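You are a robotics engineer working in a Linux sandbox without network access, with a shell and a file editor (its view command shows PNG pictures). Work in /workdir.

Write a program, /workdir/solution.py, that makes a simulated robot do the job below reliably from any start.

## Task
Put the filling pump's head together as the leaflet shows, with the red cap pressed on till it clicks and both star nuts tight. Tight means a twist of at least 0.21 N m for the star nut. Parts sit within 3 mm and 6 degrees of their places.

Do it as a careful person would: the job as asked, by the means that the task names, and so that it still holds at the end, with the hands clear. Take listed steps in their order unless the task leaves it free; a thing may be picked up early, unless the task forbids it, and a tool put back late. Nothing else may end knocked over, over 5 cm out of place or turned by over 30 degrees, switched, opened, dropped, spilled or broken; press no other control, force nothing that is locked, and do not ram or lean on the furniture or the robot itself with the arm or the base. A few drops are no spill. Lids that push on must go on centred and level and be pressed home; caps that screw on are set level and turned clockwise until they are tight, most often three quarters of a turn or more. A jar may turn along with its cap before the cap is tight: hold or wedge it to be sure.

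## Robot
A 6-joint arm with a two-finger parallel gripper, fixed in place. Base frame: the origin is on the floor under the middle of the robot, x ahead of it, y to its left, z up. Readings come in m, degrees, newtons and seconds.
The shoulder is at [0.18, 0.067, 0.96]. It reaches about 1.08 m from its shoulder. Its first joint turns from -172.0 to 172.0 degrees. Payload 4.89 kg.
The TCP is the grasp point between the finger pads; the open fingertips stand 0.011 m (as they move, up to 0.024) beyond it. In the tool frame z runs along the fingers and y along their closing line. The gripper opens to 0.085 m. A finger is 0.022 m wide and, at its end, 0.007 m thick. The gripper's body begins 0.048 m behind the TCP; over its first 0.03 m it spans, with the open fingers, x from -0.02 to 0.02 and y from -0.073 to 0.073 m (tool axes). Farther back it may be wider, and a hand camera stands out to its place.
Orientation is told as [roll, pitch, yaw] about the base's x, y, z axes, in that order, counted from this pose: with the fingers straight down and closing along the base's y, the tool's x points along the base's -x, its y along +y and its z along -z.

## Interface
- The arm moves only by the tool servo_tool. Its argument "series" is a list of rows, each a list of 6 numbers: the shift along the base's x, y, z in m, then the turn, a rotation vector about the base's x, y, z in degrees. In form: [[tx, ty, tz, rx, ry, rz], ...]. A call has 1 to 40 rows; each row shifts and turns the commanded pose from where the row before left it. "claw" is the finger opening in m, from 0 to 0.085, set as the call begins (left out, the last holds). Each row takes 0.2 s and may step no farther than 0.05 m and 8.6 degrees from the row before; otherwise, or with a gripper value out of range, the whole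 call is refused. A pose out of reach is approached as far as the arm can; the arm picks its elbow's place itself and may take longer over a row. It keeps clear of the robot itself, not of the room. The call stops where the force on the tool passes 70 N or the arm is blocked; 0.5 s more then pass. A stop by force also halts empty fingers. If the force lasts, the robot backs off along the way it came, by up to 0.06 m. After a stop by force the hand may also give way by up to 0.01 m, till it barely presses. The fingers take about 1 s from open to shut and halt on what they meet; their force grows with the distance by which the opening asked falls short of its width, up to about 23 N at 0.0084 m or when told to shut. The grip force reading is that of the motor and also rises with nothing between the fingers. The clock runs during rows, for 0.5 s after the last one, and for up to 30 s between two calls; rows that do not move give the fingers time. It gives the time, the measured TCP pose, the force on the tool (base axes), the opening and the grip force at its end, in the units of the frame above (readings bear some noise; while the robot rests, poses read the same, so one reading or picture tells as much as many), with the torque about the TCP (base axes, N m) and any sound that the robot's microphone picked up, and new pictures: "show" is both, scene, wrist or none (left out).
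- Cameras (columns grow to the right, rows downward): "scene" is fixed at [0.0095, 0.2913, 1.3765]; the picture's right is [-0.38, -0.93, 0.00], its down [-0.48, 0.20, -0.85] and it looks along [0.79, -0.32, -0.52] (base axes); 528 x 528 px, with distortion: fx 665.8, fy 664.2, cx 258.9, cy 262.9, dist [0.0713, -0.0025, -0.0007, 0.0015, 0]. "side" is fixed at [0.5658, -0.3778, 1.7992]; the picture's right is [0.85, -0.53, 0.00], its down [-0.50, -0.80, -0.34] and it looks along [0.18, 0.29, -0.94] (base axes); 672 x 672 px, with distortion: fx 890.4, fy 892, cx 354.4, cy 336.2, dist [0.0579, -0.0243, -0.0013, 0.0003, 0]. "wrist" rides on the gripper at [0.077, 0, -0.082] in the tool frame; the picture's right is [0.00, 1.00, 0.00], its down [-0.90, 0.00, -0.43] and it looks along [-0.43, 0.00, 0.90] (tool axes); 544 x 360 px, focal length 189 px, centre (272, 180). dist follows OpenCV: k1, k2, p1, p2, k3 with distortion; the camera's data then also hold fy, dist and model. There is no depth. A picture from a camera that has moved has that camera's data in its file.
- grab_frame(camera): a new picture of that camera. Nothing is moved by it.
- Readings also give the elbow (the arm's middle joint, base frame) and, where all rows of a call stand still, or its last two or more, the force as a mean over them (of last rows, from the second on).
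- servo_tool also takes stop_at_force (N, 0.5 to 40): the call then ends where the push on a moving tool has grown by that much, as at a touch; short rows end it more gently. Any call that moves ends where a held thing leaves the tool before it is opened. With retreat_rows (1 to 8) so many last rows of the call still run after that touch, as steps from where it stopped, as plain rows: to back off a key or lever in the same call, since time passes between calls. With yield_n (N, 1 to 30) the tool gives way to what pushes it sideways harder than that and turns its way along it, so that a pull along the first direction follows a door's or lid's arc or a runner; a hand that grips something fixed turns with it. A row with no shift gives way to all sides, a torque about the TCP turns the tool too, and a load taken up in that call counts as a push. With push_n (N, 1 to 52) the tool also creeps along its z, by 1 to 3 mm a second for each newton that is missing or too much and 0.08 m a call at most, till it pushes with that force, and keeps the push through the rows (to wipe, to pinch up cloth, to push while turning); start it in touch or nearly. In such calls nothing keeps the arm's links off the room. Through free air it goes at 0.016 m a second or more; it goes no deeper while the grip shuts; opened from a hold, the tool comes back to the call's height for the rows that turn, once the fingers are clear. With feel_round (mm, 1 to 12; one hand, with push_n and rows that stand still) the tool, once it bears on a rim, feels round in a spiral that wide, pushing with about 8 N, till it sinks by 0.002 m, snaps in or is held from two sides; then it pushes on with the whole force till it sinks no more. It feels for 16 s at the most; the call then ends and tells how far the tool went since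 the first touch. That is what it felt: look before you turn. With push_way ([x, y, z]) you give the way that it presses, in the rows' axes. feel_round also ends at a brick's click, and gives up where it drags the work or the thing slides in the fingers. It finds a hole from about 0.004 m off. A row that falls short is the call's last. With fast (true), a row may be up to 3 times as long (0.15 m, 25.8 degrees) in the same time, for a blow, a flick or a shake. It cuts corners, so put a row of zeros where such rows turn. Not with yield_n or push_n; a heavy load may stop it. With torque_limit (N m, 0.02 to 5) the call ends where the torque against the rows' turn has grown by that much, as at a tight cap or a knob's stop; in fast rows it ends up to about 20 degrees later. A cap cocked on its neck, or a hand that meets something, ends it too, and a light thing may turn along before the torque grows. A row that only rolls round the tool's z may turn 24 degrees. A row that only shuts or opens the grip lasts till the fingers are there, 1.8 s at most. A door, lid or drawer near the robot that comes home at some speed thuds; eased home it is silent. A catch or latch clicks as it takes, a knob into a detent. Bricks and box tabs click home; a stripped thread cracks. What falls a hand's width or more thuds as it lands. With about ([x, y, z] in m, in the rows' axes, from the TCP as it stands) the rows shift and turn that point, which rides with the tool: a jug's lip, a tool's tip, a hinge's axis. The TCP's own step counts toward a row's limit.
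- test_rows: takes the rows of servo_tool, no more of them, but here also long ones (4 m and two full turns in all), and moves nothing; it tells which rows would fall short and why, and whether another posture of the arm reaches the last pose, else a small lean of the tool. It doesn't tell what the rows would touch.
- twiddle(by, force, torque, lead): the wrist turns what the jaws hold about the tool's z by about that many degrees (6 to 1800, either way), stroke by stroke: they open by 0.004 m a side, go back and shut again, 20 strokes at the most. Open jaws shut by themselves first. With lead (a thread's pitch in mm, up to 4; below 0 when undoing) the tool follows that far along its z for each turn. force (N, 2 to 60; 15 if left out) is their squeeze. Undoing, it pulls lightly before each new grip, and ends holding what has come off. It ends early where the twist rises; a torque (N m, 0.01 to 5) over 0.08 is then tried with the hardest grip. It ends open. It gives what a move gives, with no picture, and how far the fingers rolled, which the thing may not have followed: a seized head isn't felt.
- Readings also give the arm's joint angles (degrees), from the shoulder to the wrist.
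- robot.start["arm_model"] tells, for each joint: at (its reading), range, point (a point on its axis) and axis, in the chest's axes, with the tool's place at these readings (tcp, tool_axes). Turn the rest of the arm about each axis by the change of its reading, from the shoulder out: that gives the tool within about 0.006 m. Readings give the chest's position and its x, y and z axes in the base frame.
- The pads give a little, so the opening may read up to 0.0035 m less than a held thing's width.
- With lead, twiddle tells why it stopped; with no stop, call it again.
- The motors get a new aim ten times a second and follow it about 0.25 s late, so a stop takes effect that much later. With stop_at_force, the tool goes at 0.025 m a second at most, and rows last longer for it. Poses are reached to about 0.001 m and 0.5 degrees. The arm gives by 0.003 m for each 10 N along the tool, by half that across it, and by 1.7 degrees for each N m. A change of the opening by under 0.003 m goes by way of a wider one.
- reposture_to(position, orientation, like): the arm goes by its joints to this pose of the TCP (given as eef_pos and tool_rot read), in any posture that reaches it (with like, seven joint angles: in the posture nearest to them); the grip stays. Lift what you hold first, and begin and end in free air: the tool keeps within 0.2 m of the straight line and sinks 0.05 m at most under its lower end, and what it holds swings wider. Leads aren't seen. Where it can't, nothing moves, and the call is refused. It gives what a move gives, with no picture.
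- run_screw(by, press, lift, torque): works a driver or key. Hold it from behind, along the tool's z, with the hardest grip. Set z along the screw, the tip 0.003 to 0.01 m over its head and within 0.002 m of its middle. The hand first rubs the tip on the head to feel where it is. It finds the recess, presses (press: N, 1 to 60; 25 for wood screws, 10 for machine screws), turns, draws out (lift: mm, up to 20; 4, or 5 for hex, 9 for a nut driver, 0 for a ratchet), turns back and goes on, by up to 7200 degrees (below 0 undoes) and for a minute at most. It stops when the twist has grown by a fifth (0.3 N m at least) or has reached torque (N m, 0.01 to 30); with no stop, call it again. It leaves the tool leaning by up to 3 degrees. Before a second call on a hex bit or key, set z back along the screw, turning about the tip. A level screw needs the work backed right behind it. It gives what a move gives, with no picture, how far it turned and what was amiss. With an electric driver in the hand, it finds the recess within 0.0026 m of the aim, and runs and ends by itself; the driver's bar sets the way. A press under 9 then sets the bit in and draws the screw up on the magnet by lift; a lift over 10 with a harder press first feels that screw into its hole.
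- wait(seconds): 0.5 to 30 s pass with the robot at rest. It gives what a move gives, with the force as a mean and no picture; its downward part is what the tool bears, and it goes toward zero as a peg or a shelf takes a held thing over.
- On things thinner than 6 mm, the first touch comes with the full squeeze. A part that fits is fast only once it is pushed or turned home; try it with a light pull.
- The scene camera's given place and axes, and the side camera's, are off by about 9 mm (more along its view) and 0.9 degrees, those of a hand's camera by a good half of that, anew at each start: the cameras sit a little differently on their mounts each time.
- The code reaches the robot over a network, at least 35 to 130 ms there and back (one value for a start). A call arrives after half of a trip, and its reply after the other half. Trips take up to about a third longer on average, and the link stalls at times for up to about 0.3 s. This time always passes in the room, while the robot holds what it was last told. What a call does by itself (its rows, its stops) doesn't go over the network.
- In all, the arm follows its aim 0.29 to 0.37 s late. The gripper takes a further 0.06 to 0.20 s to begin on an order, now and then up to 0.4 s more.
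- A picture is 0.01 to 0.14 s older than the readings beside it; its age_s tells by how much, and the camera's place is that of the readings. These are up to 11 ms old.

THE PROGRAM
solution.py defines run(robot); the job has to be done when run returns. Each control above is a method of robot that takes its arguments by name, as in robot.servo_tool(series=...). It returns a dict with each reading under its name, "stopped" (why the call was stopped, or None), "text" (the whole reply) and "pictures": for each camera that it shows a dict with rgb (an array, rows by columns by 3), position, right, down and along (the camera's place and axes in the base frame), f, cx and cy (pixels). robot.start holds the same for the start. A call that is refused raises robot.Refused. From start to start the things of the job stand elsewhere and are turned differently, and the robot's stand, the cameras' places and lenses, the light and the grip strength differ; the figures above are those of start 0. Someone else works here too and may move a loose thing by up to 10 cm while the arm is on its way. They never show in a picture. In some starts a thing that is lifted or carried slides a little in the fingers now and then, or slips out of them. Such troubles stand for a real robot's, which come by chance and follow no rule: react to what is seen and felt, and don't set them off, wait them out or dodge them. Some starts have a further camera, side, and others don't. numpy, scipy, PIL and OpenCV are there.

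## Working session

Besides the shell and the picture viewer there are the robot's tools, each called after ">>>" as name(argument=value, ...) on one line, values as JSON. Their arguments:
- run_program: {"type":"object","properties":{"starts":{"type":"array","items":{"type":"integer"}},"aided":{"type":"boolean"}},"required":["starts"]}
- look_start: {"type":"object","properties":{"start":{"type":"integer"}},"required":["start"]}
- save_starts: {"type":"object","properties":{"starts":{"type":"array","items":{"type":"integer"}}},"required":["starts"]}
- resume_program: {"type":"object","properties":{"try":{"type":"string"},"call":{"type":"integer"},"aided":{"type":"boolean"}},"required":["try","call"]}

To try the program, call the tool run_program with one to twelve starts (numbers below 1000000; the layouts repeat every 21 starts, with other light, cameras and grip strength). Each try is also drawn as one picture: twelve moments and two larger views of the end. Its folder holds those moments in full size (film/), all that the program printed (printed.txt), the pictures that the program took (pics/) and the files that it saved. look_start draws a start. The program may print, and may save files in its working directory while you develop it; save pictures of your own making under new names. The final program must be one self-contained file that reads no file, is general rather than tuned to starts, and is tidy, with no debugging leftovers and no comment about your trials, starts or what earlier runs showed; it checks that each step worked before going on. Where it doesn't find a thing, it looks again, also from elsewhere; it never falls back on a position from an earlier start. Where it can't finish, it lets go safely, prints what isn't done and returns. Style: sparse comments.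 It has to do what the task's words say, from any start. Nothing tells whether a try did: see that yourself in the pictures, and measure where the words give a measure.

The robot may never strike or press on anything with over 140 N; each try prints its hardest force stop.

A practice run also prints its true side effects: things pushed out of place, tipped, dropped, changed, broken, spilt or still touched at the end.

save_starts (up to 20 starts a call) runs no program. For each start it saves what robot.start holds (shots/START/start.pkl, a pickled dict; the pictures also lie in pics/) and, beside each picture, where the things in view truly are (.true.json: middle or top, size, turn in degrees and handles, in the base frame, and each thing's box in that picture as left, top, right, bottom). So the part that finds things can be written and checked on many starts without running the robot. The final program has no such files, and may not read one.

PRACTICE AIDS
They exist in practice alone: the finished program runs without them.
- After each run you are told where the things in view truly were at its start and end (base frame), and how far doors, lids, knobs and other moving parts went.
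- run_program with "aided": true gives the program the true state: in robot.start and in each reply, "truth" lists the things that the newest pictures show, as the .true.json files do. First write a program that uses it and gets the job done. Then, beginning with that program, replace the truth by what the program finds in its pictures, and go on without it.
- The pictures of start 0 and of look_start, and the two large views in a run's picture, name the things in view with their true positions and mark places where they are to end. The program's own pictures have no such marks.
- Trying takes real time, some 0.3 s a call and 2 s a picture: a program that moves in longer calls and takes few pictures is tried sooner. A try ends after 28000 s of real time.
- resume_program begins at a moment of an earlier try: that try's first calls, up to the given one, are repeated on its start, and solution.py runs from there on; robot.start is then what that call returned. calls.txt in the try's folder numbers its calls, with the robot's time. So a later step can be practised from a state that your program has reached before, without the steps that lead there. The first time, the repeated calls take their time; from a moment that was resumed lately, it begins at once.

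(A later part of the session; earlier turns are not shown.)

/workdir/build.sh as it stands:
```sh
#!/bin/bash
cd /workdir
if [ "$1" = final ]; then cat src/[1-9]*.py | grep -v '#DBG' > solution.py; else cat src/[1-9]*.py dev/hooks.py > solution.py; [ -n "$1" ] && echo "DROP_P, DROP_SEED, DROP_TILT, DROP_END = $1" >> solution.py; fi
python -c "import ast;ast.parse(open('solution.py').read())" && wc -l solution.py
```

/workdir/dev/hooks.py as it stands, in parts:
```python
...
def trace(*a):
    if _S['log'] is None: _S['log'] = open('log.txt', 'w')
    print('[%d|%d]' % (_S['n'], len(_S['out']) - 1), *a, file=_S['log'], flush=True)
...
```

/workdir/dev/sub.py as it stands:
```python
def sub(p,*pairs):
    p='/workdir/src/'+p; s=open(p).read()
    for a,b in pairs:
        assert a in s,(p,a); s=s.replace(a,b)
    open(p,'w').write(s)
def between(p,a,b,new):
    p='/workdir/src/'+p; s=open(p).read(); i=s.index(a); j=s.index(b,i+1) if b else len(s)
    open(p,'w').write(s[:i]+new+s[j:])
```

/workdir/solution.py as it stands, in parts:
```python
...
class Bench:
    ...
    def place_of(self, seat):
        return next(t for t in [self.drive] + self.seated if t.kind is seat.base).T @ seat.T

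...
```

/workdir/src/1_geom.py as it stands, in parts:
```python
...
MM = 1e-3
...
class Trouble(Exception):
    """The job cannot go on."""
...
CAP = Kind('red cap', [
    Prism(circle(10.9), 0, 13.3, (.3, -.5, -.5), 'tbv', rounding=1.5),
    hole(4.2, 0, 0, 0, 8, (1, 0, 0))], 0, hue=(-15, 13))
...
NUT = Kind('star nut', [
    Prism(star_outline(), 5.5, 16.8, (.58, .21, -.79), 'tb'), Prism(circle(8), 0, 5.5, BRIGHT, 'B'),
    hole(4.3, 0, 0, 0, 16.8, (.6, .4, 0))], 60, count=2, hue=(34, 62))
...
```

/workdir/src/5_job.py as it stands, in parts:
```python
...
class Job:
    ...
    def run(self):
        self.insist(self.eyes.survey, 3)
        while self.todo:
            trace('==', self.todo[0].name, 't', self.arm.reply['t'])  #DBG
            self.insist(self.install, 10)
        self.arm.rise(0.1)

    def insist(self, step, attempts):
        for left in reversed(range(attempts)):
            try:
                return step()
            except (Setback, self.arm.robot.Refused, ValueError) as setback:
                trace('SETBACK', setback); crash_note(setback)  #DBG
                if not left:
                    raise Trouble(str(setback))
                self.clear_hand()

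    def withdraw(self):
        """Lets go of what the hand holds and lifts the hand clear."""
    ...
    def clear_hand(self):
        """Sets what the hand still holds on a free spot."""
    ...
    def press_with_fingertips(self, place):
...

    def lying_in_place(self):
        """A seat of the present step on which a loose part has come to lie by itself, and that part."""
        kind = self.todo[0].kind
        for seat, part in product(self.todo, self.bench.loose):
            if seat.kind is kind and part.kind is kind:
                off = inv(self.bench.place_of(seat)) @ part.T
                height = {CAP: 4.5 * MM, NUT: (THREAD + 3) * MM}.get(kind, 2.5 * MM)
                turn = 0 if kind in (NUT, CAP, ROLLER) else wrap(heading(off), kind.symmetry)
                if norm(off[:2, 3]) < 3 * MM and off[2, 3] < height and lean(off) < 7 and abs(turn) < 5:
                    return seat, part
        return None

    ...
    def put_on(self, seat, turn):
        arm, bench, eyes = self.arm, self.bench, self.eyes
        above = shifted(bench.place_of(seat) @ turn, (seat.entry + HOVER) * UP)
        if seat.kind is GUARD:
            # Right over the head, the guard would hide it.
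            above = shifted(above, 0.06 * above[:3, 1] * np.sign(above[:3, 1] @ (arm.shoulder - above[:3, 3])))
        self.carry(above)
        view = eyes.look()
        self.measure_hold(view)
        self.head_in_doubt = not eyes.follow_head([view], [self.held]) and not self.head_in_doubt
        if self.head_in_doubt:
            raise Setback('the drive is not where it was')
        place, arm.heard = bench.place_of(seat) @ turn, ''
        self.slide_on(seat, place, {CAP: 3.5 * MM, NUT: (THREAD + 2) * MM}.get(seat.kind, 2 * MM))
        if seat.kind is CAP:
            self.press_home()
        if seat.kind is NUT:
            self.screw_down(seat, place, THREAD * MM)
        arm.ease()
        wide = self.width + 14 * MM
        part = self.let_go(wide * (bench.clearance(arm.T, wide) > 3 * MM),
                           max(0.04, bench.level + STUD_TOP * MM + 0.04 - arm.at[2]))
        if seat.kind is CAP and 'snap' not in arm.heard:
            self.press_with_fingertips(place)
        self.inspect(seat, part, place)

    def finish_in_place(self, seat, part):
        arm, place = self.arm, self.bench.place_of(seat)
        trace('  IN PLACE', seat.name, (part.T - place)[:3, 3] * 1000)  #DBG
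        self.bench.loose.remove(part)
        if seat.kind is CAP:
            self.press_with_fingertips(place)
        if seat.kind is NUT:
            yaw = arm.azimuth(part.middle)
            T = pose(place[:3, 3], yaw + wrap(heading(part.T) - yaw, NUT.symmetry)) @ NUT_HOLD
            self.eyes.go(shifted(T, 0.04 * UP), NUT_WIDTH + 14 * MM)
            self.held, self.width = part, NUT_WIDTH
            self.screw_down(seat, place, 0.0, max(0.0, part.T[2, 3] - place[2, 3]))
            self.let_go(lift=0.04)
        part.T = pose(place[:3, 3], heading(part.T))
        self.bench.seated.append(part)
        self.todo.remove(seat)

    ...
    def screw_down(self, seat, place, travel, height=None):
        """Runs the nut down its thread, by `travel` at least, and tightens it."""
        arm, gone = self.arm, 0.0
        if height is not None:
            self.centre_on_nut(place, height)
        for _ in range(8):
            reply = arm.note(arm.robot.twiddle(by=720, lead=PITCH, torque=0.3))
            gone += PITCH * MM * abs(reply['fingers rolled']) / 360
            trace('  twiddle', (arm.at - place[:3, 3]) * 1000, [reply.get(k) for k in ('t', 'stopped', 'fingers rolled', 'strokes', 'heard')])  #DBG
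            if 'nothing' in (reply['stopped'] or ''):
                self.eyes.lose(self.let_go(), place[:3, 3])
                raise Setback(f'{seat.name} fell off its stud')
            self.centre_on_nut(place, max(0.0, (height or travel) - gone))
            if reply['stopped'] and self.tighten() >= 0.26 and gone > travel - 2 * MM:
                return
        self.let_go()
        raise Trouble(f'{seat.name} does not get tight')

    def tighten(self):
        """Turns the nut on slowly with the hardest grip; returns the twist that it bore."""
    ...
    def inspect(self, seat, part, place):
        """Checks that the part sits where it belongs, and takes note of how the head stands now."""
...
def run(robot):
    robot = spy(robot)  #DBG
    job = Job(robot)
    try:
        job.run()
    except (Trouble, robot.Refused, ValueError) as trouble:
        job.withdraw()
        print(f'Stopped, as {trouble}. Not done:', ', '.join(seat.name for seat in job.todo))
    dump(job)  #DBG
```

>>> run_program(starts=[2100,2101,2102,2103,2104,2105,2106,2107,2108,2109,2110,2111])

```text
start 2100: the program ran to its end; ended at 874 s after 271 calls; force stops 0; side effects: none; picture: runs/021_start2100/film.png
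truly, at the start (base frame, m): pump drive middle [0.831, -0.019, 0.811], turned -132.0 degrees; pump rotor middle [0.59, 0.22, 0.759], turned -128.0 degrees; pump roller middle [0.974, -0.142, 0.75], turned 127.0 degrees; pump roller middle [0.603, 0.055, 0.75], turned 77.0 degrees; pump roller middle [0.818, 0.166, 0.75], turned -128.0 degrees; pump roller middle [0.621, 0.1, 0.75], turned 173.0 degrees; rotor disc middle [0.717, 0.071, 0.744], turned 177.0 degrees; track shoe middle [0.891, -0.155, 0.768], turned -64.0 degrees; track shoe middle [1.032, -0.195, 0.768], turned -144.0 degrees; rotor guard middle [0.793, -0.181, 0.745], turned -52.0 degrees; retaining cap middle [0.938, -0.239, 0.747], turned 154.0 degrees; star nut middle [0.707, -0.11, 0.748], turned 173.0 degrees; star nut middle [1.051, -0.125, 0.748], turned -73.0 degrees
truly, at the end (base frame, m): pump drive middle [0.831, -0.019, 0.811], turned -132.0 degrees; pump rotor middle [0.831, -0.019, 0.821], turned -129.0 degrees; pump roller middle [0.847, -0.032, 0.822], turned 120.0 degrees; pump roller middle [0.815, -0.006, 0.822], turned 41.0 degrees; pump roller middle [0.844, -0.003, 0.822], turned -109.0 degrees; pump roller middle [0.818, -0.035, 0.822], turned -129.0 degrees; rotor disc middle [0.83, -0.019, 0.836], turned 141.0 degrees; track shoe middle [0.799, -0.056, 0.83], turned -133.0 degrees; track shoe middle [0.863, 0.018, 0.83], turned 48.0 degrees; rotor guard middle [0.831, -0.019, 0.863], turned 49.0 degrees; retaining cap middle [0.831, -0.019, 0.848], turned 163.0 degrees; star nut middle [0.781, -0.049, 0.876], turned 137.0 degrees; star nut middle [0.881, 0.012, 0.876], turned -42.0 degrees; pump leaflet middle [0.99, 0.177, 0.873], turned -44.0 degrees

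start 2101: the program ran to its end; ended at 861 s after 259 calls; force stops 0; side effects: none; picture: runs/021_start2101/film.png
truly, at the start (base frame, m): pump drive middle [0.457, -0.65, 0.811], turned -105.0 degrees; pump rotor middle [0.561, -0.402, 0.759], turned 3.0 degrees; pump roller middle [0.367, -0.429, 0.75], turned 58.0 degrees; pump roller middle [0.469, -0.493, 0.75], turned -107.0 degrees; pump roller middle [0.463, -0.292, 0.75], turned 94.0 degrees; pump roller middle [0.342, -0.647, 0.75], turned 87.0 degrees; rotor disc middle [0.427, -0.399, 0.744], turned -97.0 degrees; track shoe middle [0.372, -0.816, 0.768], turned -141.0 degrees; track shoe middle [0.28, -0.805, 0.768], turned -57.0 degrees; rotor guard middle [0.278, -0.653, 0.745], turned -93.0 degrees; retaining cap middle [0.497, -0.807, 0.747], turned 127.0 degrees; star nut middle [0.438, -0.926, 0.748], turned -26.0 degrees; star nut middle [0.322, -0.475, 0.748], turned 21.0 degrees; red source line middle [0.605, -0.075, 0.743]; blue source line middle [0.605, -0.165, 0.743]; red line spike middle [0.734, -0.053, 0.747], turned -90.0 degrees
truly, at the end (base frame, m): pump drive middle [0.457, -0.65, 0.811], turned -105.0 degrees; pump rotor middle [0.457, -0.65, 0.821], turned -14.0 degrees; pump roller middle [0.436, -0.645, 0.822], turned 128.0 degrees; pump roller middle [0.462, -0.63, 0.822], turned -149.0 degrees; pump roller middle [0.452, -0.67, 0.822], turned 38.0 degrees; pump roller middle [0.477, -0.655, 0.822], turned 129.0 degrees; rotor disc middle [0.458, -0.65, 0.836], turned 166.0 degrees; track shoe middle [0.445, -0.697, 0.83], turned -105.0 degrees; track shoe middle [0.471, -0.603, 0.83], turned 75.0 degrees; rotor guard middle [0.457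, -0.651, 0.863], turned -106.0 degrees; retaining cap middle [0.457, -0.65, 0.848], turned 126.0 degrees; star nut middle [0.488, -0.601, 0.876], turned -18.0 degrees; star nut middle [0.426, -0.7, 0.876], turned 42.0 degrees; pump leaflet middle [0.689, -0.672, 0.873], turned -87.0 degrees

start 2102: the program ran to its end; ended at 889 s after 276 calls; force stops 0; side effects: none; picture: runs/021_start2102/film.png
truly, at the start (base frame, m): pump drive middle [0.52, -0.438, 0.811], turned -91.0 degrees; pump rotor middle [0.388, -0.212, 0.759], turned -53.0 degrees; pump roller middle [0.344, -0.426, 0.75], turned -127.0 degrees; pump roller middle [0.59, -0.561, 0.75], turned 10.0 degrees; pump roller middle [0.33, -0.628, 0.75], turned -28.0 degrees; pump roller middle [0.397, -0.444, 0.75], turned -38.0 degrees; rotor disc middle [0.654, -0.254, 0.744], turned 62.0 degrees; track shoe middle [0.617, -0.638, 0.768], turned 100.0 degrees; track shoe middle [0.616, -0.742, 0.768], turned -10.0 degrees; rotor guard middle [0.404, -0.568, 0.745], turned -92.0 degrees; retaining cap middle [0.441, -0.729, 0.747], turned 152.0 degrees; star nut middle [0.517, -0.656, 0.748], turned -26.0 degrees; star nut middle [0.518, -0.73, 0.748], turned 0.0 degrees; blue source line middle [0.705, -0.065, 0.743]
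truly, at the end (base frame, m): pump drive middle [0.52, -0.437, 0.811], turned -91.0 degrees; pump rotor middle [0.52, -0.437, 0.821], turned -90.0 degrees; pump roller middle [0.498, -0.437, 0.822], turned -101.0 degrees; pump roller middle [0.52, -0.417, 0.822], turned 3.0 degrees; pump roller middle [0.52, -0.458, 0.822], turned -36.0 degrees; pump roller middle [0.541, -0.437, 0.822], turned 26.0 degrees; rotor disc middle [0.52, -0.437, 0.836], turned 0.0 degrees; track shoe middle [0.52, -0.486, 0.83], turned -91.0 degrees; track shoe middle [0.52, -0.389, 0.83], turned 89.0 degrees; rotor guard middle [0.52, -0.438, 0.863], turned -90.0 degrees; retaining cap middle [0.52, -0.437, 0.848], turned 171.0 degrees; star nut middle [0.502, -0.493, 0.876], turned 0.0 degrees; star nut middle [0.537, -0.382, 0.876], turned -7.0 degrees; pump leaflet middle [0.784, -0.527, 0.873], turned -93.0 degrees

start 2103: the program ran to its end; ended at 846 s after 266 calls; force stops 0; side effects: none; picture: runs/021_start2103/film.png
truly, at the start (base frame, m): pump drive middle [0.556, -0.521, 0.811], turned -90.0 degrees; pump rotor middle [0.555, -0.677, 0.759], turned -166.0 degrees; pump roller middle [0.382, -0.508, 0.75], turned 134.0 degrees; pump roller middle [0.356, -0.207, 0.75], turned 95.0 degrees; pump roller middle [0.445, -0.405, 0.75], turned -17.0 degrees; pump roller middle [0.635, -0.393, 0.75], turned 68.0 degrees; rotor disc middle [0.462, -0.325, 0.744], turned 146.0 degrees; track shoe middle [0.487, -0.776, 0.768], turned 5.0 degrees; track shoe middle [0.674, -0.796, 0.768], turned -3.0 degrees; rotor guard middle [0.375, -0.626, 0.745], turned -93.0 degrees; retaining cap middle [0.444, -0.552, 0.747], turned -76.0 degrees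; star nut middle [0.642, -0.658, 0.748], turned 78.0 degrees; star nut middle [0.439, -0.692, 0.748], turned -2.0 degrees
truly, at the end (base frame, m): pump drive middle [0.556, -0.521, 0.811], turned -91.0 degrees; pump rotor middle [0.556, -0.521, 0.821], turned 180.0 degrees; pump roller middle [0.535, -0.521, 0.822], turned -142.0 degrees; pump roller middle [0.556, -0.542, 0.822], turned 62.0 degrees; pump roller middle [0.556, -0.5, 0.822], turned -51.0 degrees; pump roller middle [0.577, -0.521, 0.822], turned 143.0 degrees; rotor disc middle [0.556, -0.522, 0.836], turned 90.0 degrees; track shoe middle [0.556, -0.57, 0.83], turned -91.0 degrees; track shoe middle [0.557, -0.473, 0.83], turned 89.0 degrees; rotor guard middle [0.555, -0.522, 0.863], turned -91.0 degrees; retaining cap middle [0.556, -0.521, 0.848], turned -102.0 degrees; star nut middle [0.538, -0.577, 0.876], turned 56.0 degrees; star nut middle [0.574, -0.465, 0.876], turned -7.0 degrees; pump leaflet middle [0.784, -0.485, 0.873], turned -89.0 degrees

start 2104: the program ran to its end; ended at 883 s after 256 calls; force stops 0; side effects: none; picture: runs/021_start2104/film.png
truly, at the start (base frame, m): pump drive middle [0.456, -0.58, 0.811], turned -88.0 degrees; pump rotor middle [0.315, -0.275, 0.759], turned 137.0 degrees; pump roller middle [0.484, -0.361, 0.75], turned 60.0 degrees; pump roller middle [0.571, -0.499, 0.75], turned -125.0 degrees; pump roller middle [0.427, -0.388, 0.75], turned -21.0 degrees; pump roller middle [0.391, -0.284, 0.75], turned -61.0 degrees; rotor disc middle [0.349, -0.37, 0.744], turned 0.0 degrees; track shoe middle [0.621, -0.804, 0.768], turned 93.0 degrees; track shoe middle [0.499, -0.807, 0.768], turned 92.0 degrees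; rotor guard middle [0.328, -0.533, 0.745], turned -101.0 degrees; retaining cap middle [0.6, -0.636, 0.747], turned 18.0 degrees; star nut middle [0.365, -0.749, 0.748], turned -130.0 degrees; star nut middle [0.294, -0.7, 0.748], turned -132.0 degrees
truly, at the end (base frame, m): pump drive middle [0.456, -0.58, 0.811], turned -88.0 degrees; pump rotor middle [0.456, -0.58, 0.821], turned -180.0 degrees; pump roller middle [0.457, -0.601, 0.822], turned 35.0 degrees; pump roller middle [0.457, -0.56, 0.822], turned -161.0 degrees; pump roller middle [0.436, -0.58, 0.822], turned 55.0 degrees; pump roller middle [0.478, -0.58, 0.822], turned -7.0 degrees; rotor disc middle [0.456, -0.58, 0.836], turned 0.0 degrees; track shoe middle [0.454, -0.532, 0.83], turned 91.0 degrees; track shoe middle [0.458, -0.63, 0.83], turned -89.0 degrees; rotor guard middle [0.456, -0.581, 0.863], turned -89.0 degrees; retaining cap middle [0.456, -0.58, 0.848], turned 3.0 degrees; star nut middle [0.441, -0.637, 0.876], turned 175.0 degrees; star nut middle [0.471, -0.524, 0.876], turned -179.0 degrees; pump leaflet middle [0.742, -0.486, 0.873], turned -90.0 degrees

start 2105: the program ran to its end; ended at 895 s after 260 calls; force stops 0; side effects: none; picture: runs/021_start2105/film.png
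truly, at the start (base frame, m): pump drive middle [0.396, -0.565, 0.811], turned -67.0 degrees; pump rotor middle [0.498, -0.412, 0.759], turned -2.0 degrees; pump roller middle [0.325, -0.365, 0.75], turned 67.0 degrees; pump roller middle [0.429, -0.352, 0.75], turned 14.0 degrees; pump roller middle [0.477, -0.714, 0.75], turned 86.0 degrees; pump roller middle [0.522, -0.533, 0.75], turned -29.0 degrees; rotor disc middle [0.409, -0.249, 0.744], turned -3.0 degrees; track shoe middle [0.264, -0.805, 0.768], turned -58.0 degrees; track shoe middle [0.458, -0.802, 0.768], turned -45.0 degrees; rotor guard middle [0.259, -0.628, 0.745], turned -91.0 degrees; retaining cap middle [0.384, -0.837, 0.747], turned 24.0 degrees; star nut middle [0.347, -0.745, 0.748], turned -56.0 degrees; star nut middle [0.239, -0.403, 0.748], turned 39.0 degrees
truly, at the end (base frame, m): pump drive middle [0.396, -0.565, 0.811], turned -67.0 degrees; pump rotor middle [0.396, -0.565, 0.821], turned 23.0 degrees; pump roller middle [0.404, -0.584, 0.822], turned 79.0 degrees; pump roller middle [0.416, -0.557, 0.822], turned -89.0 degrees; pump roller middle [0.377, -0.574, 0.822], turned 6.0 degrees; pump roller middle [0.388, -0.546, 0.822], turned -32.0 degrees; rotor disc middle [0.396, -0.565, 0.836], turned -67.0 degrees; track shoe middle [0.415, -0.611, 0.83], turned -67.0 degrees; track shoe middle [0.376, -0.52, 0.83], turned 114.0 degrees; rotor guard middle [0.396, -0.564, 0.863], turned -67.0 degrees; retaining cap middle [0.396, -0.565, 0.848], turned 72.0 degrees; star nut middle [0.402, -0.623, 0.876], turned -101.0 degrees; star nut middle [0.389, -0.507, 0.876], turned 18.0 degrees; pump leaflet middle [0.7, -0.508, 0.873], turned -99.0 degrees

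start 2106: the program ran to its end; ended at 1051 s after 329 calls; force stops 0; side effects: none; picture: runs/021_start2106/film.png
truly, at the start (base frame, m): pump drive middle [0.509, -0.585, 0.811], turned -84.0 degrees; pump rotor middle [0.531, -0.425, 0.759], turned -92.0 degrees; pump roller middle [0.62, -0.374, 0.75], turned -80.0 degrees; pump roller middle [0.592, -0.456, 0.75], turned -133.0 degrees; pump roller middle [0.467, -0.445, 0.75], turned -87.0 degrees; pump roller middle [0.351, -0.397, 0.75], turned -55.0 degrees; rotor disc middle [0.525, -0.316, 0.744], turned 81.0 degrees; track shoe middle [0.63, -0.535, 0.768], turned 19.0 degrees; track shoe middle [0.431, -0.769, 0.768], turned -76.0 degrees; rotor guard middle [0.383, -0.603, 0.745], turned 97.0 degrees; retaining cap middle [0.467, -0.823, 0.747], turned 170.0 degrees; star nut middle [0.54, -0.766, 0.748], turned 46.0 degrees; star nut middle [0.346, -0.719, 0.748], turned 86.0 degrees
truly, at the end (base frame, m): pump drive middle [0.509, -0.585, 0.811], turned -84.0 degrees; pump rotor middle [0.51, -0.585, 0.821], turned -174.0 degrees; pump roller middle [0.512, -0.606, 0.822], turned -103.0 degrees; pump roller middle [0.508, -0.564, 0.822], turned -123.0 degrees; pump roller middle [0.53, -0.582, 0.822], turned -20.0 degrees; pump roller middle [0.488, -0.587, 0.822], turned 50.0 degrees; rotor disc middle [0.51, -0.585, 0.836], turned 6.0 degrees; track shoe middle [0.515, -0.633, 0.83], turned -85.0 degrees; track shoe middle [0.504, -0.536, 0.83], turned 96.0 degrees; rotor guard middle [0.509, -0.584, 0.863], turned 96.0 degrees; retaining cap middle [0.509, -0.585, 0.848], turned 169.0 degrees; star nut middle [0.498, -0.642, 0.876], turned -55.0 degrees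; star nut middle [0.52, -0.527, 0.876], turned 62.0 degrees; pump leaflet middle [0.808, -0.667, 0.873], turned -79.0 degrees

start 2107: the program ran to its end; ended at 910 s after 277 calls; force stops 0; side effects: none; picture: runs/021_start2107/film.png
truly, at the start (base frame, m): pump drive middle [0.479, -0.617, 0.811], turned -96.0 degrees; pump rotor middle [0.543, -0.425, 0.759], turned 14.0 degrees; pump roller middle [0.641, -0.751, 0.75], turned -157.0 degrees; pump roller middle [0.512, -0.228, 0.75], turned -5.0 degrees; pump roller middle [0.53, -0.491, 0.75], turned 90.0 degrees; pump roller middle [0.463, -0.428, 0.75], turned -129.0 degrees; rotor disc middle [0.424, -0.321, 0.744], turned 19.0 degrees; track shoe middle [0.413, -0.777, 0.768], turned 55.0 degrees; track shoe middle [0.512, -0.757, 0.768], turned -48.0 degrees; rotor guard middle [0.35, -0.613, 0.745], turned -83.0 degrees; retaining cap middle [0.485, -0.876, 0.747], turned -84.0 degrees; star nut middle [0.62, -0.638, 0.748], turned 173.0 degrees; star nut middle [0.617, -0.516, 0.748], turned 166.0 degrees
truly, at the end (base frame, m): pump drive middle [0.479, -0.617, 0.811], turned -96.0 degrees; pump rotor middle [0.479, -0.617, 0.821], turned -6.0 degrees; pump roller middle [0.477, -0.638, 0.822], turned 156.0 degrees; pump roller middle [0.458, -0.614, 0.822], turned 36.0 degrees; pump roller middle [0.5, -0.619, 0.822], turned 160.0 degrees; pump roller middle [0.481, -0.596, 0.822], turned -168.0 degrees; rotor disc middle [0.48, -0.616, 0.836], turned -96.0 degrees; track shoe middle [0.475, -0.665, 0.83], turned -98.0 degrees; track shoe middle [0.485, -0.569, 0.83], turned 84.0 degrees; rotor guard middle [0.479, -0.617, 0.863], turned -96.0 degrees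; retaining cap middle [0.479, -0.617, 0.848], turned 124.0 degrees; star nut middle [0.456, -0.671, 0.876], turned 113.0 degrees; star nut middle [0.502, -0.563, 0.876], turned 168.0 degrees; pump leaflet middle [0.801, -0.672, 0.873], turned -84.0 degrees

start 2108: the program ran to its end; ended at 903 s after 284 calls; force stops 0; side effects: none; picture: runs/021_start2108/film.png
truly, at the start (base frame, m): pump drive middle [0.465, -0.69, 0.811], turned -90.0 degrees; pump rotor middle [0.463, -0.448, 0.759], turned 51.0 degrees; pump roller middle [0.413, -0.363, 0.75], turned -123.0 degrees; pump roller middle [0.608, -0.699, 0.75], turned 84.0 degrees; pump roller middle [0.399, -0.549, 0.75], turned 174.0 degrees; pump roller middle [0.567, -0.47, 0.75], turned 64.0 degrees; rotor disc middle [0.508, -0.542, 0.744], turned 1.0 degrees; track shoe middle [0.463, -0.907, 0.768], turned -160.0 degrees; track shoe middle [0.546, -0.833, 0.768], turned 3.0 degrees; rotor guard middle [0.336, -0.731, 0.745], turned -71.0 degrees; retaining cap middle [0.564, -0.746, 0.747], turned -102.0 degrees; star nut middle [0.329, -0.873, 0.748], turned 18.0 degrees; star nut middle [0.309, -0.605, 0.748], turned 0.0 degrees
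truly, at the end (base frame, m): pump drive middle [0.465, -0.69, 0.811], turned -90.0 degrees; pump rotor middle [0.465, -0.69, 0.821], turned 0.0 degrees; pump roller middle [0.465, -0.712, 0.822], turned -155.0 degrees; pump roller middle [0.486, -0.69, 0.822], turned 144.0 degrees; pump roller middle [0.466, -0.669, 0.822], turned 161.0 degrees; pump roller middle [0.444, -0.691, 0.822], turned 130.0 degrees; rotor disc middle [0.466, -0.691, 0.836], turned 0.0 degrees; track shoe middle [0.465, -0.641, 0.83], turned 90.0 degrees; track shoe middle [0.466, -0.738, 0.83], turned -90.0 degrees; rotor guard middle [0.466, -0.691, 0.863], turned -90.0 degrees; retaining cap middle [0.465, -0.69, 0.848], turned 11.0 degrees; star nut middle [0.482, -0.634, 0.876], turned -3.0 degrees; star nut middle [0.448, -0.746, 0.876], turned -67.0 degrees; pump leaflet middle [0.764, -0.651, 0.873], turned -100.0 degrees

start 2109: the program ran to its end; ended at 811 s after 238 calls; force stops 0; side effects: none; picture: runs/021_start2109/film.png
truly, at the start (base frame, m): pump drive middle [0.448, -0.492, 0.811], turned 177.0 degrees; pump rotor middle [0.573, -0.301, 0.759], turned -145.0 degrees; pump roller middle [0.348, -0.327, 0.75], turned 70.0 degrees; pump roller middle [0.332, -0.716, 0.75], turned -28.0 degrees; pump roller middle [0.3, -0.411, 0.75], turned -52.0 degrees; pump roller middle [0.506, -0.336, 0.75], turned -106.0 degrees; rotor disc middle [0.419, -0.289, 0.744], turned -135.0 degrees; track shoe middle [0.285, -0.787, 0.768], turned -15.0 degrees; track shoe middle [0.497, -0.747, 0.768], turned -172.0 degrees; rotor guard middle [0.301, -0.513, 0.745], turned -87.0 degrees; retaining cap middle [0.412, -0.742, 0.747], turned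 144.0 degrees; star nut middle [0.361, -0.66, 0.748], turned 110.0 degrees; star nut middle [0.418, -0.608, 0.748], turned -131.0 degrees; pump leaflet middle [0.686, -0.581, 0.873], turned -89.0 degrees
truly, at the end (base frame, m): pump drive middle [0.448, -0.492, 0.811], turned 177.0 degrees; pump rotor middle [0.448, -0.492, 0.821], turned 177.0 degrees; pump roller middle [0.427, -0.491, 0.822], turned 146.0 degrees; pump roller middle [0.447, -0.513, 0.822], turned -46.0 degrees; pump roller middle [0.448, -0.472, 0.822], turned -62.0 degrees; pump roller middle [0.468, -0.493, 0.822], turned -63.0 degrees; rotor disc middle [0.448, -0.492, 0.836], turned -93.0 degrees; track shoe middle [0.399, -0.489, 0.83], turned 177.0 degrees; track shoe middle [0.497, -0.495, 0.83], turned -3.0 degrees; rotor guard middle [0.448, -0.493, 0.863], turned -3.0 degrees; retaining cap middle [0.448, -0.492, 0.848], turned 156.0 degrees; star nut middle [0.393, -0.472, 0.876], turned 80.0 degrees; star nut middle [0.503, -0.513, 0.876], turned 83.0 degrees; pump leaflet middle [0.686, -0.581, 0.873], turned -89.0 degrees

start 2110: the program ran to its end; ended at 931 s after 294 calls; force stops 0; side effects: none; picture: runs/021_start2110/film.png
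truly, at the start (base frame, m): pump drive middle [0.806, -0.159, 0.811], turned -40.0 degrees; pump rotor middle [0.708, 0.014, 0.759], turned 74.0 degrees; pump roller middle [0.68, -0.087, 0.75], turned -76.0 degrees; pump roller middle [0.949, -0.188, 0.75], turned -175.0 degrees; pump roller middle [0.828, -0.366, 0.75], turned -78.0 degrees; pump roller middle [0.617, -0.094, 0.75], turned -175.0 degrees; rotor disc middle [0.544, -0.002, 0.744], turned 30.0 degrees; track shoe middle [1.018, -0.257, 0.768], turned -147.0 degrees; track shoe middle [0.905, -0.376, 0.768], turned 146.0 degrees; rotor guard middle [0.743, -0.263, 0.745], turned -39.0 degrees; retaining cap middle [0.972, -0.117, 0.747], turned -180.0 degrees; star nut middle [0.916, -0.244, 0.748], turned -29.0 degrees; star nut middle [0.616, -0.187, 0.748], turned -59.0 degrees
truly, at the end (base frame, m): pump drive middle [0.806, -0.159, 0.811], turned -40.0 degrees; pump rotor middle [0.806, -0.159, 0.821], turned 51.0 degrees; pump roller middle [0.819, -0.143, 0.822], turned -9.0 degrees; pump roller middle [0.79, -0.146, 0.822], turned 171.0 degrees; pump roller middle [0.822, -0.172, 0.822], turned -86.0 degrees; pump roller middle [0.793, -0.175, 0.822], turned -97.0 degrees; rotor disc middle [0.807, -0.159, 0.836], turned -40.0 degrees; track shoe middle [0.844, -0.19, 0.83], turned -41.0 degrees; track shoe middle [0.769, -0.127, 0.83], turned 140.0 degrees; rotor guard middle [0.807, -0.159, 0.863], turned -40.0 degrees; retaining cap middle [0.806, -0.159, 0.848], turned 173.0 degrees; star nut middle [0.838, -0.208, 0.876], turned -13.0 degrees; star nut middle [0.775, -0.11, 0.876], turned -78.0 degrees; pump leaflet middle [0.986, 0.082, 0.873], turned -44.0 degrees

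start 2111: the program ran to its end; ended at 859 s after 271 calls; force stops 0; side effects: none; picture: runs/021_start2111/film.png
truly, at the start (base frame, m): pump drive middle [0.442, -0.658, 0.811], turned -70.0 degrees; pump rotor middle [0.602, -0.494, 0.759], turned -72.0 degrees; pump roller middle [0.316, -0.524, 0.75], turned 148.0 degrees; pump roller middle [0.247, -0.467, 0.75], turned 6.0 degrees; pump roller middle [0.311, -0.828, 0.75], turned 50.0 degrees; pump roller middle [0.275, -0.564, 0.75], turned -118.0 degrees; rotor disc middle [0.482, -0.465, 0.744], turned -95.0 degrees; track shoe middle [0.446, -0.848, 0.768], turned 105.0 degrees; track shoe middle [0.502, -0.944, 0.768], turned 81.0 degrees; rotor guard middle [0.285, -0.675, 0.745], turned -83.0 degrees; retaining cap middle [0.269, -0.873, 0.747], turned -82.0 degrees; star nut middle [0.346, -0.953, 0.748], turned -81.0 degrees; star nut middle [0.257, -0.814, 0.748], turned 64.0 degrees
truly, at the end (base frame, m): pump drive middle [0.441, -0.658, 0.811], turned -70.0 degrees; pump rotor middle [0.441, -0.658, 0.821], turned -71.0 degrees; pump roller middle [0.462, -0.65, 0.822], turned -119.0 degrees; pump roller middle [0.448, -0.677, 0.822], turned 17.0 degrees; pump roller middle [0.421, -0.664, 0.822], turned -15.0 degrees; pump roller middle [0.435, -0.638, 0.822], turned -97.0 degrees; rotor disc middle [0.441, -0.657, 0.836], turned -71.0 degrees; track shoe middle [0.459, -0.703, 0.83], turned -71.0 degrees; track shoe middle [0.425, -0.612, 0.83], turned 110.0 degrees; rotor guard middle [0.442, -0.658, 0.863], turned -70.0 degrees; retaining cap middle [0.441, -0.658, 0.848], turned -70.0 degrees; star nut middle [0.438, -0.599, 0.876], turned -103.0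 degrees; star nut middle [0.444, -0.716, 0.876], turned 78.0 degrees; pump leaflet middle [0.691, -0.771, 0.873], turned -95.0 degrees
```

```bash
cd /workdir && ls runs/021_start2100; for d in runs/021_*; do echo $d $(wc -c < $d/printed.txt); done; tail -30 runs/021_start2100/calls.txt | cut -c1-260
```

```text
calls.txt
film
film.png
pics
printed.txt
solution.py
runs/021_start2100 0
runs/021_start2101 0
runs/021_start2102 0
runs/021_start2103 0
runs/021_start2104 0
runs/021_start2105 0
runs/021_start2106 0
runs/021_start2107 0
runs/021_start2108 0
runs/021_start2109 0
runs/021_start2110 0
runs/021_start2111 0
242 662.0 s servo_tool
243 663.6 s servo_tool
244 667.6 s servo_tool
245 667.6 s grab_frame
246 671.2 s servo_tool
247 672.3 s servo_tool
248 674.0 s servo_tool
249 678.3 s servo_tool
250 678.4 s grab_frame
251 680.0 s servo_tool
252 681.1 s servo_tool
253 684.3 s servo_tool
254 738.1 s twiddle
255 739.2 s servo_tool
256 791.4 s twiddle
257 792.5 s servo_tool
258 845.4 s twiddle
259 846.5 s servo_tool
260 847.5 s servo_tool
261 860.4 s twiddle
262 862.2 s servo_tool
263 863.3 s servo_tool
264 864.4 s servo_tool
265 865.5 s servo_tool
266 866.6 s servo_tool
267 868.3 s servo_tool
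268 869.6 s servo_tool
269 871.1 s servo_tool
270 871.1 s grab_frame
271 873.8 s servo_tool
```

View /workdir/runs/021_start2106/film.png

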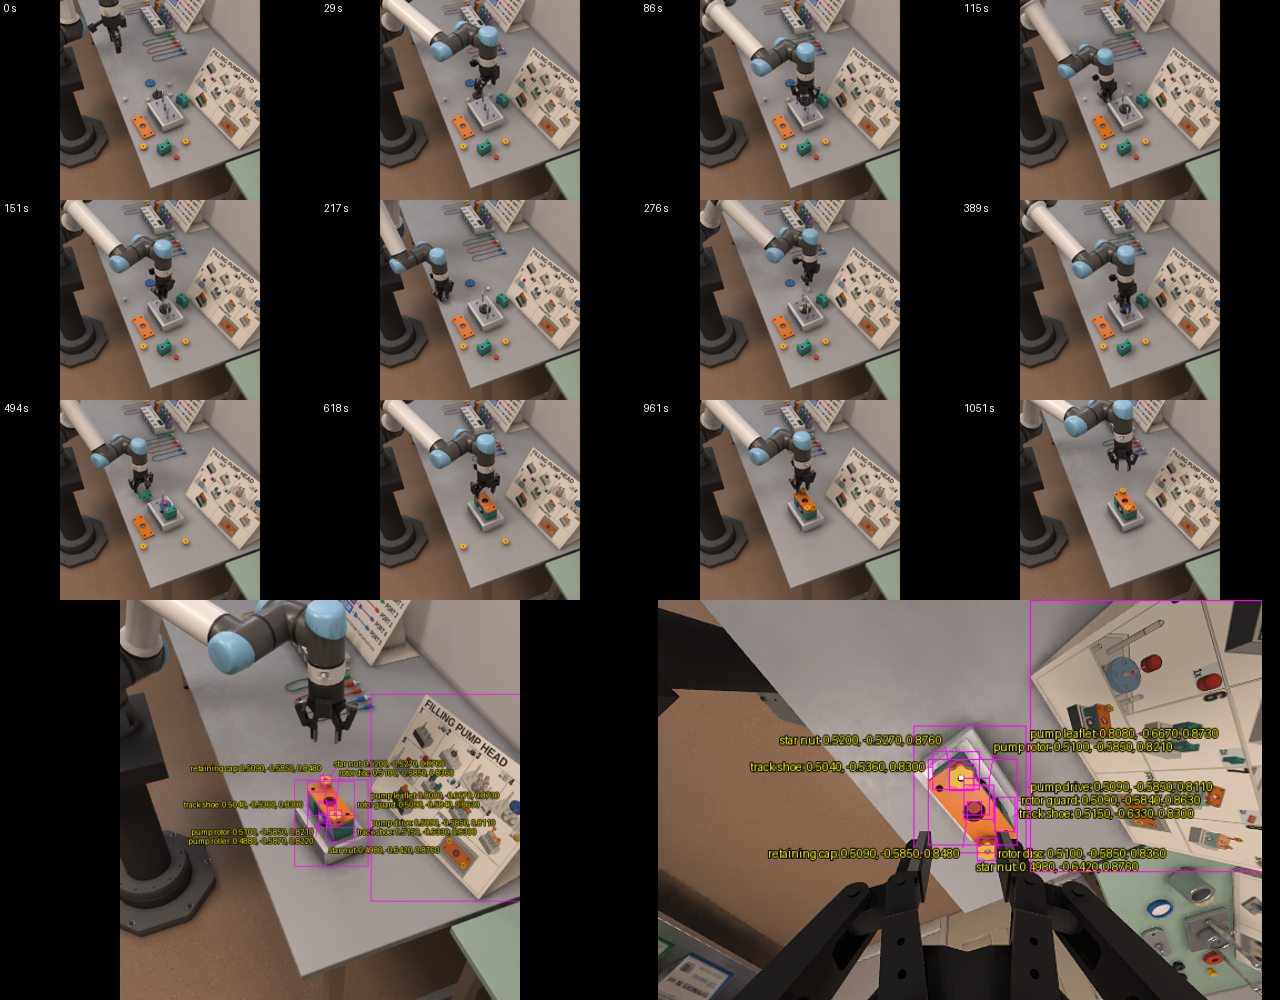

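```bash
cd /workdir && python - <<'E'
exec(open('dev/sub.py').read())
sub('5_job.py',
("""                    raise Trouble(str(setback))
                self.clear_hand()
""","""                    raise Trouble(str(setback))
                print(f'Another attempt, as {setback}.')
                self.clear_hand()
"""),
("""            if reply['stopped'] and self.tighten() >= 0.26 and gone > travel - 2 * MM:
                return
""","""            twist = self.tighten() if reply['stopped'] else 0.0
            if twist >= 0.26 and gone > travel - 2 * MM:
                print(f'Tightened {seat.name} to {twist:.2f} N m.')
                return
"""),
("""        if seat.kind is CAP and 'snap' not in arm.heard:
            self.press_with_fingertips(place)
        self.inspect(seat, part, place)
""","""        if seat.kind is CAP:
            self.make_click(place)
        self.inspect(seat, part, place)
"""),
("""        if seat.kind is CAP:
            self.press_with_fingertips(place)
        if seat.kind is NUT:
            yaw""","""        if seat.kind is CAP:
            self.make_click(place)
        if seat.kind is NUT:
            yaw"""),
("""    def lying_in_place(self):""","""    def make_click(self, place):
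        if 'snap' not in self.arm.heard:
            self.press_with_fingertips(place)
        print('The red cap clicked.' if 'snap' in self.arm.heard else 'The red cap is home, but no click was heard.')

    def lying_in_place(self):"""),
("""        job.run()
    except""","""        job.run()
        print('The pump head is assembled.')
    except"""))
E
grep -n "heard" src/*.py | cut -c1-170; cat dev/hooks.py | head -80
```

```text
src/3_arm.py:30:        self.heard, self.claw, self.bias = '', robot.start['grip_width'], np.zeros(3)
src/3_arm.py:41:        self.heard += ' ' + str(reply.get('heard') or '')
src/5_job.py:451:        trace('  lower %.1f' % (self.height_over(place) * 1000), 'off', (self.held.T - place)[:2, 3] * 1000, self.arm.force, bool(self.arm.reply['stopped
src/5_job.py:483:            if 'snap' not in arm.heard:
src/5_job.py:485:                trace('  press', force, arm.force, arm.reply['stopped'], arm.heard.split())  #DBG
src/5_job.py:495:        trace('  fingertips', proud * 1000, arm.heard.split())  #DBG
src/5_job.py:497:        if 'snap' not in arm.heard and proud > 0.8 * MM:
src/5_job.py:501:        if 'snap' not in self.arm.heard:
src/5_job.py:503:        print('The red cap clicked.' if 'snap' in self.arm.heard else 'The red cap is home, but no click was heard.')
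src/5_job.py:546:        place, arm.heard = bench.place_of(seat) @ turn, ''
src/5_job.py:594:            trace('  twiddle', (arm.at - place[:3, 3]) * 1000, [reply.get(k) for k in ('t', 'stopped', 'fingers rolled', 'strokes', 'heard')])  #DBG
src/5_job.py:618:        trace('  tighten', twist, np.array(twists[2:]), np.array(openings) * 1000, arm.heard.split())  #DBG


import pickle as _pk, time as _tm
np.set_printoptions(suppress=True, linewidth=250, precision=2)
_NAMES = {'pump drive': DRIVE, 'pump rotor': ROTOR, 'pump roller': ROLLER, 'rotor disc': DISC, 'retaining cap': CAP, 'track shoe': SHOE, 'rotor guard': GUARD, 'star nut': NUT}
_S = dict(log=None, out=[], truth=[], last={}, n=0, snaps=[])
def trace(*a):
    if _S['log'] is None: _S['log'] = open('log.txt', 'w')
    print('[%d|%d]' % (_S['n'], len(_S['out']) - 1), *a, file=_S['log'], flush=True)
def truth_of(name): return [(t['centre'], t['yaw'], t['tilt']) for t in _S['truth'] if t['name'] == name]
def _near(thing):
    c = [t for t in _S['truth'] if _NAMES.get(t['name']) is thing.kind]
    return min(c, key=lambda t: norm(t['centre'] - thing.middle)) if c else None
def error(thing):
    t = _near(thing)
    return '' if t is None else 'err %s %.0f tilt %d' % (((thing.middle - t['centre']) * 1000).round(1), wrap(heading(thing.T) - t['yaw'], thing.kind.symmetry or 1), t['tilt'])
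def held_error(thing, arm):
    t = _near(thing)
    return '' if t is None else '%s tilt %d' % (((t['centre'] - thing.middle) @ arm.T[:3, :3] * 1000).round(1), t['tilt'])
class spy:
    def __init__(s, r): s.r = r; s.start = r.start; s.Refused = r.Refused; _S['last'] = r.start
    def __getattr__(s, name):
        def call(**k):
            d = getattr(s.r, name)(**k); _S['n'] += 1
            if d.get('truth'): _S['truth'] = d['truth']
            if name == 'grab_frame':
                _S['out'].append((d['pictures'][k['camera']], {q: _S['last'].get(q) for q in ('eef_pos', 'tool_rot', 'grip_width', 't')}, d.get('truth')))
            else:
                _S['last'] = d
                if d.get('stopped') and 'changed by as much' not in d['stopped'] or d.get('heard'): trace('    !', name, d['t'], d.get('stopped'), d.get('heard'), d['eef_pos'], d['grip_width'], d['contact_force'])
            return d
        return call
def dump(job):
    b = job.bench
    _pk.dump(dict(pics=_S['out'], lens=job.eyes.lens.error, level=b.level, things=[(t.kind.name, t.T) for t in b.things], area=b.area, snaps=_S['snaps']), open('out.pkl', 'wb'))
    trace('END t', job.arm.reply['t'], 'cpu %.0f' % _tm.process_time(), 'left', [s.name for s in job.todo])

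def truth_of_kind(kind): return [(t['centre'], t['tilt']) for t in _S['truth'] if _NAMES.get(t['name']) is kind]
_look = Eyes.look
def _look2(self):
    v = _look(self); v.index = len(_S['out']) - 1; return v
Eyes.look = _look2
def snapshot(eyes, kind, at, views):
    _S['snaps'].append(dict(kind=kind.name, at=at, views=[v.index for v in views], things=[(t.kind.name, t.T.copy()) for t in eyes.bench.things]))
_run = Job.run
def _run2(self):
    try: _run(self)
    except Trouble: raise
    except Exception:
        import traceback; trace('CRASH', traceback.format_exc()); dump(self); raise
Job.run = _run2
_carry = Job.carry
def _carry2(self, T):
    arm = self.arm
    rng = _S.setdefault('rng', np.random.default_rng(int(abs(self.bench.drive.middle[0]) * 100) + DROP_SEED))
    done = _S.setdefault('dropped', set())
    if DROP_P and self.plan.spot is None and self.todo[0].name not in done:
        done.add(self.todo[0].name)
        if rng.random() < DROP_P:
            load = apply(self.in_hand, self.held.kind.hull[::2])
            P = self.bench.route(T @ inv(self.in_hand), self.width, load)
            k = int(rng.integers(3, max(4, len(P) - DROP_END)))
            if rng.random() < DROP_TILT:
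                k = max(3, k // 3)
                arm.follow(P[:k]); arm.rise(0.07)
                arm.move(arm.within_reach(arm.T @ pose(pitch=rng.uniform(-25, 50), roll=rng.uniform(-25, 25))))
                arm.follow([arm.T] * 2, claw=self.width + 0.02)
            else:
                arm.follow(P[:k]); arm.follow(P[k:k + 4], claw=self.width + 0.02)
            trace('INJECTED', self.held.kind.name, k, len(P), arm.at)
            arm.grip(0); self.still_held()
    _carry(self, T)
Job.carry = _carry2
DROP_P, DROP_SEED, DROP_TILT, DROP_END = 0, 0, 0, 0

def crash_note(e):
    if not isinstance(e, Setback):
        import traceback; trace('CRASH', traceback.format_exc())
```

```bash
cd /workdir && python - <<'E'
exec(open('dev/sub.py').read())
sub('5_job.py',
("""        arm, place = self.arm, self.bench.place_of(seat)
        trace('  IN PLACE'""","""        arm, place = self.arm, self.bench.place_of(seat)
        arm.heard = ''
        trace('  IN PLACE'"""))
E
./build.sh final; awk 'length>120' solution.py | wc -l; grep -n "#" solution.py | cut -c1-150; tail -15 solution.py
```

```text
1998 solution.py
0
26:# ---------------------------------------------------------------- poses
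81:# ---------------------------------------------------------------- shapes of the kit (mm)
308:# ---------------------------------------------------------------- shape of the hand
345:# ---------------------------------------------------------------- pictures
562:# ---------------------------------------------------------------- fitting
664:# ---------------------------------------------------------------- finding things
878:# ---------------------------------------------------------------- arm
1042:# ---------------------------------------------------------------- grips and seats
1371:# ---------------------------------------------------------------- looking
1374:# Swing, height and tilt of the tool for the pictures of the drive that calibrate the camera.
1608:# ---------------------------------------------------------------- the job
1648:    # ---- taking and carrying
1762:    # ---- seating
1885:            # Right over the head, the guard would hide it.
        if part.score < 0.45 or norm(off[:2, 3]) > 2.5 * MM:
            bench.seated.remove(part)
            eyes.lose(part, part.middle)
            raise Setback(f'{seat.name} does not show in its place')
        self.todo.remove(seat)


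def run(robot):
    job = Job(robot)
    try:
        job.run()
        print('The pump head is assembled.')
    except (Trouble, robot.Refused, ValueError) as trouble:
        job.withdraw()
        print(f'Stopped, as {trouble}. Not done:', ', '.join(seat.name for seat in job.todo))
```

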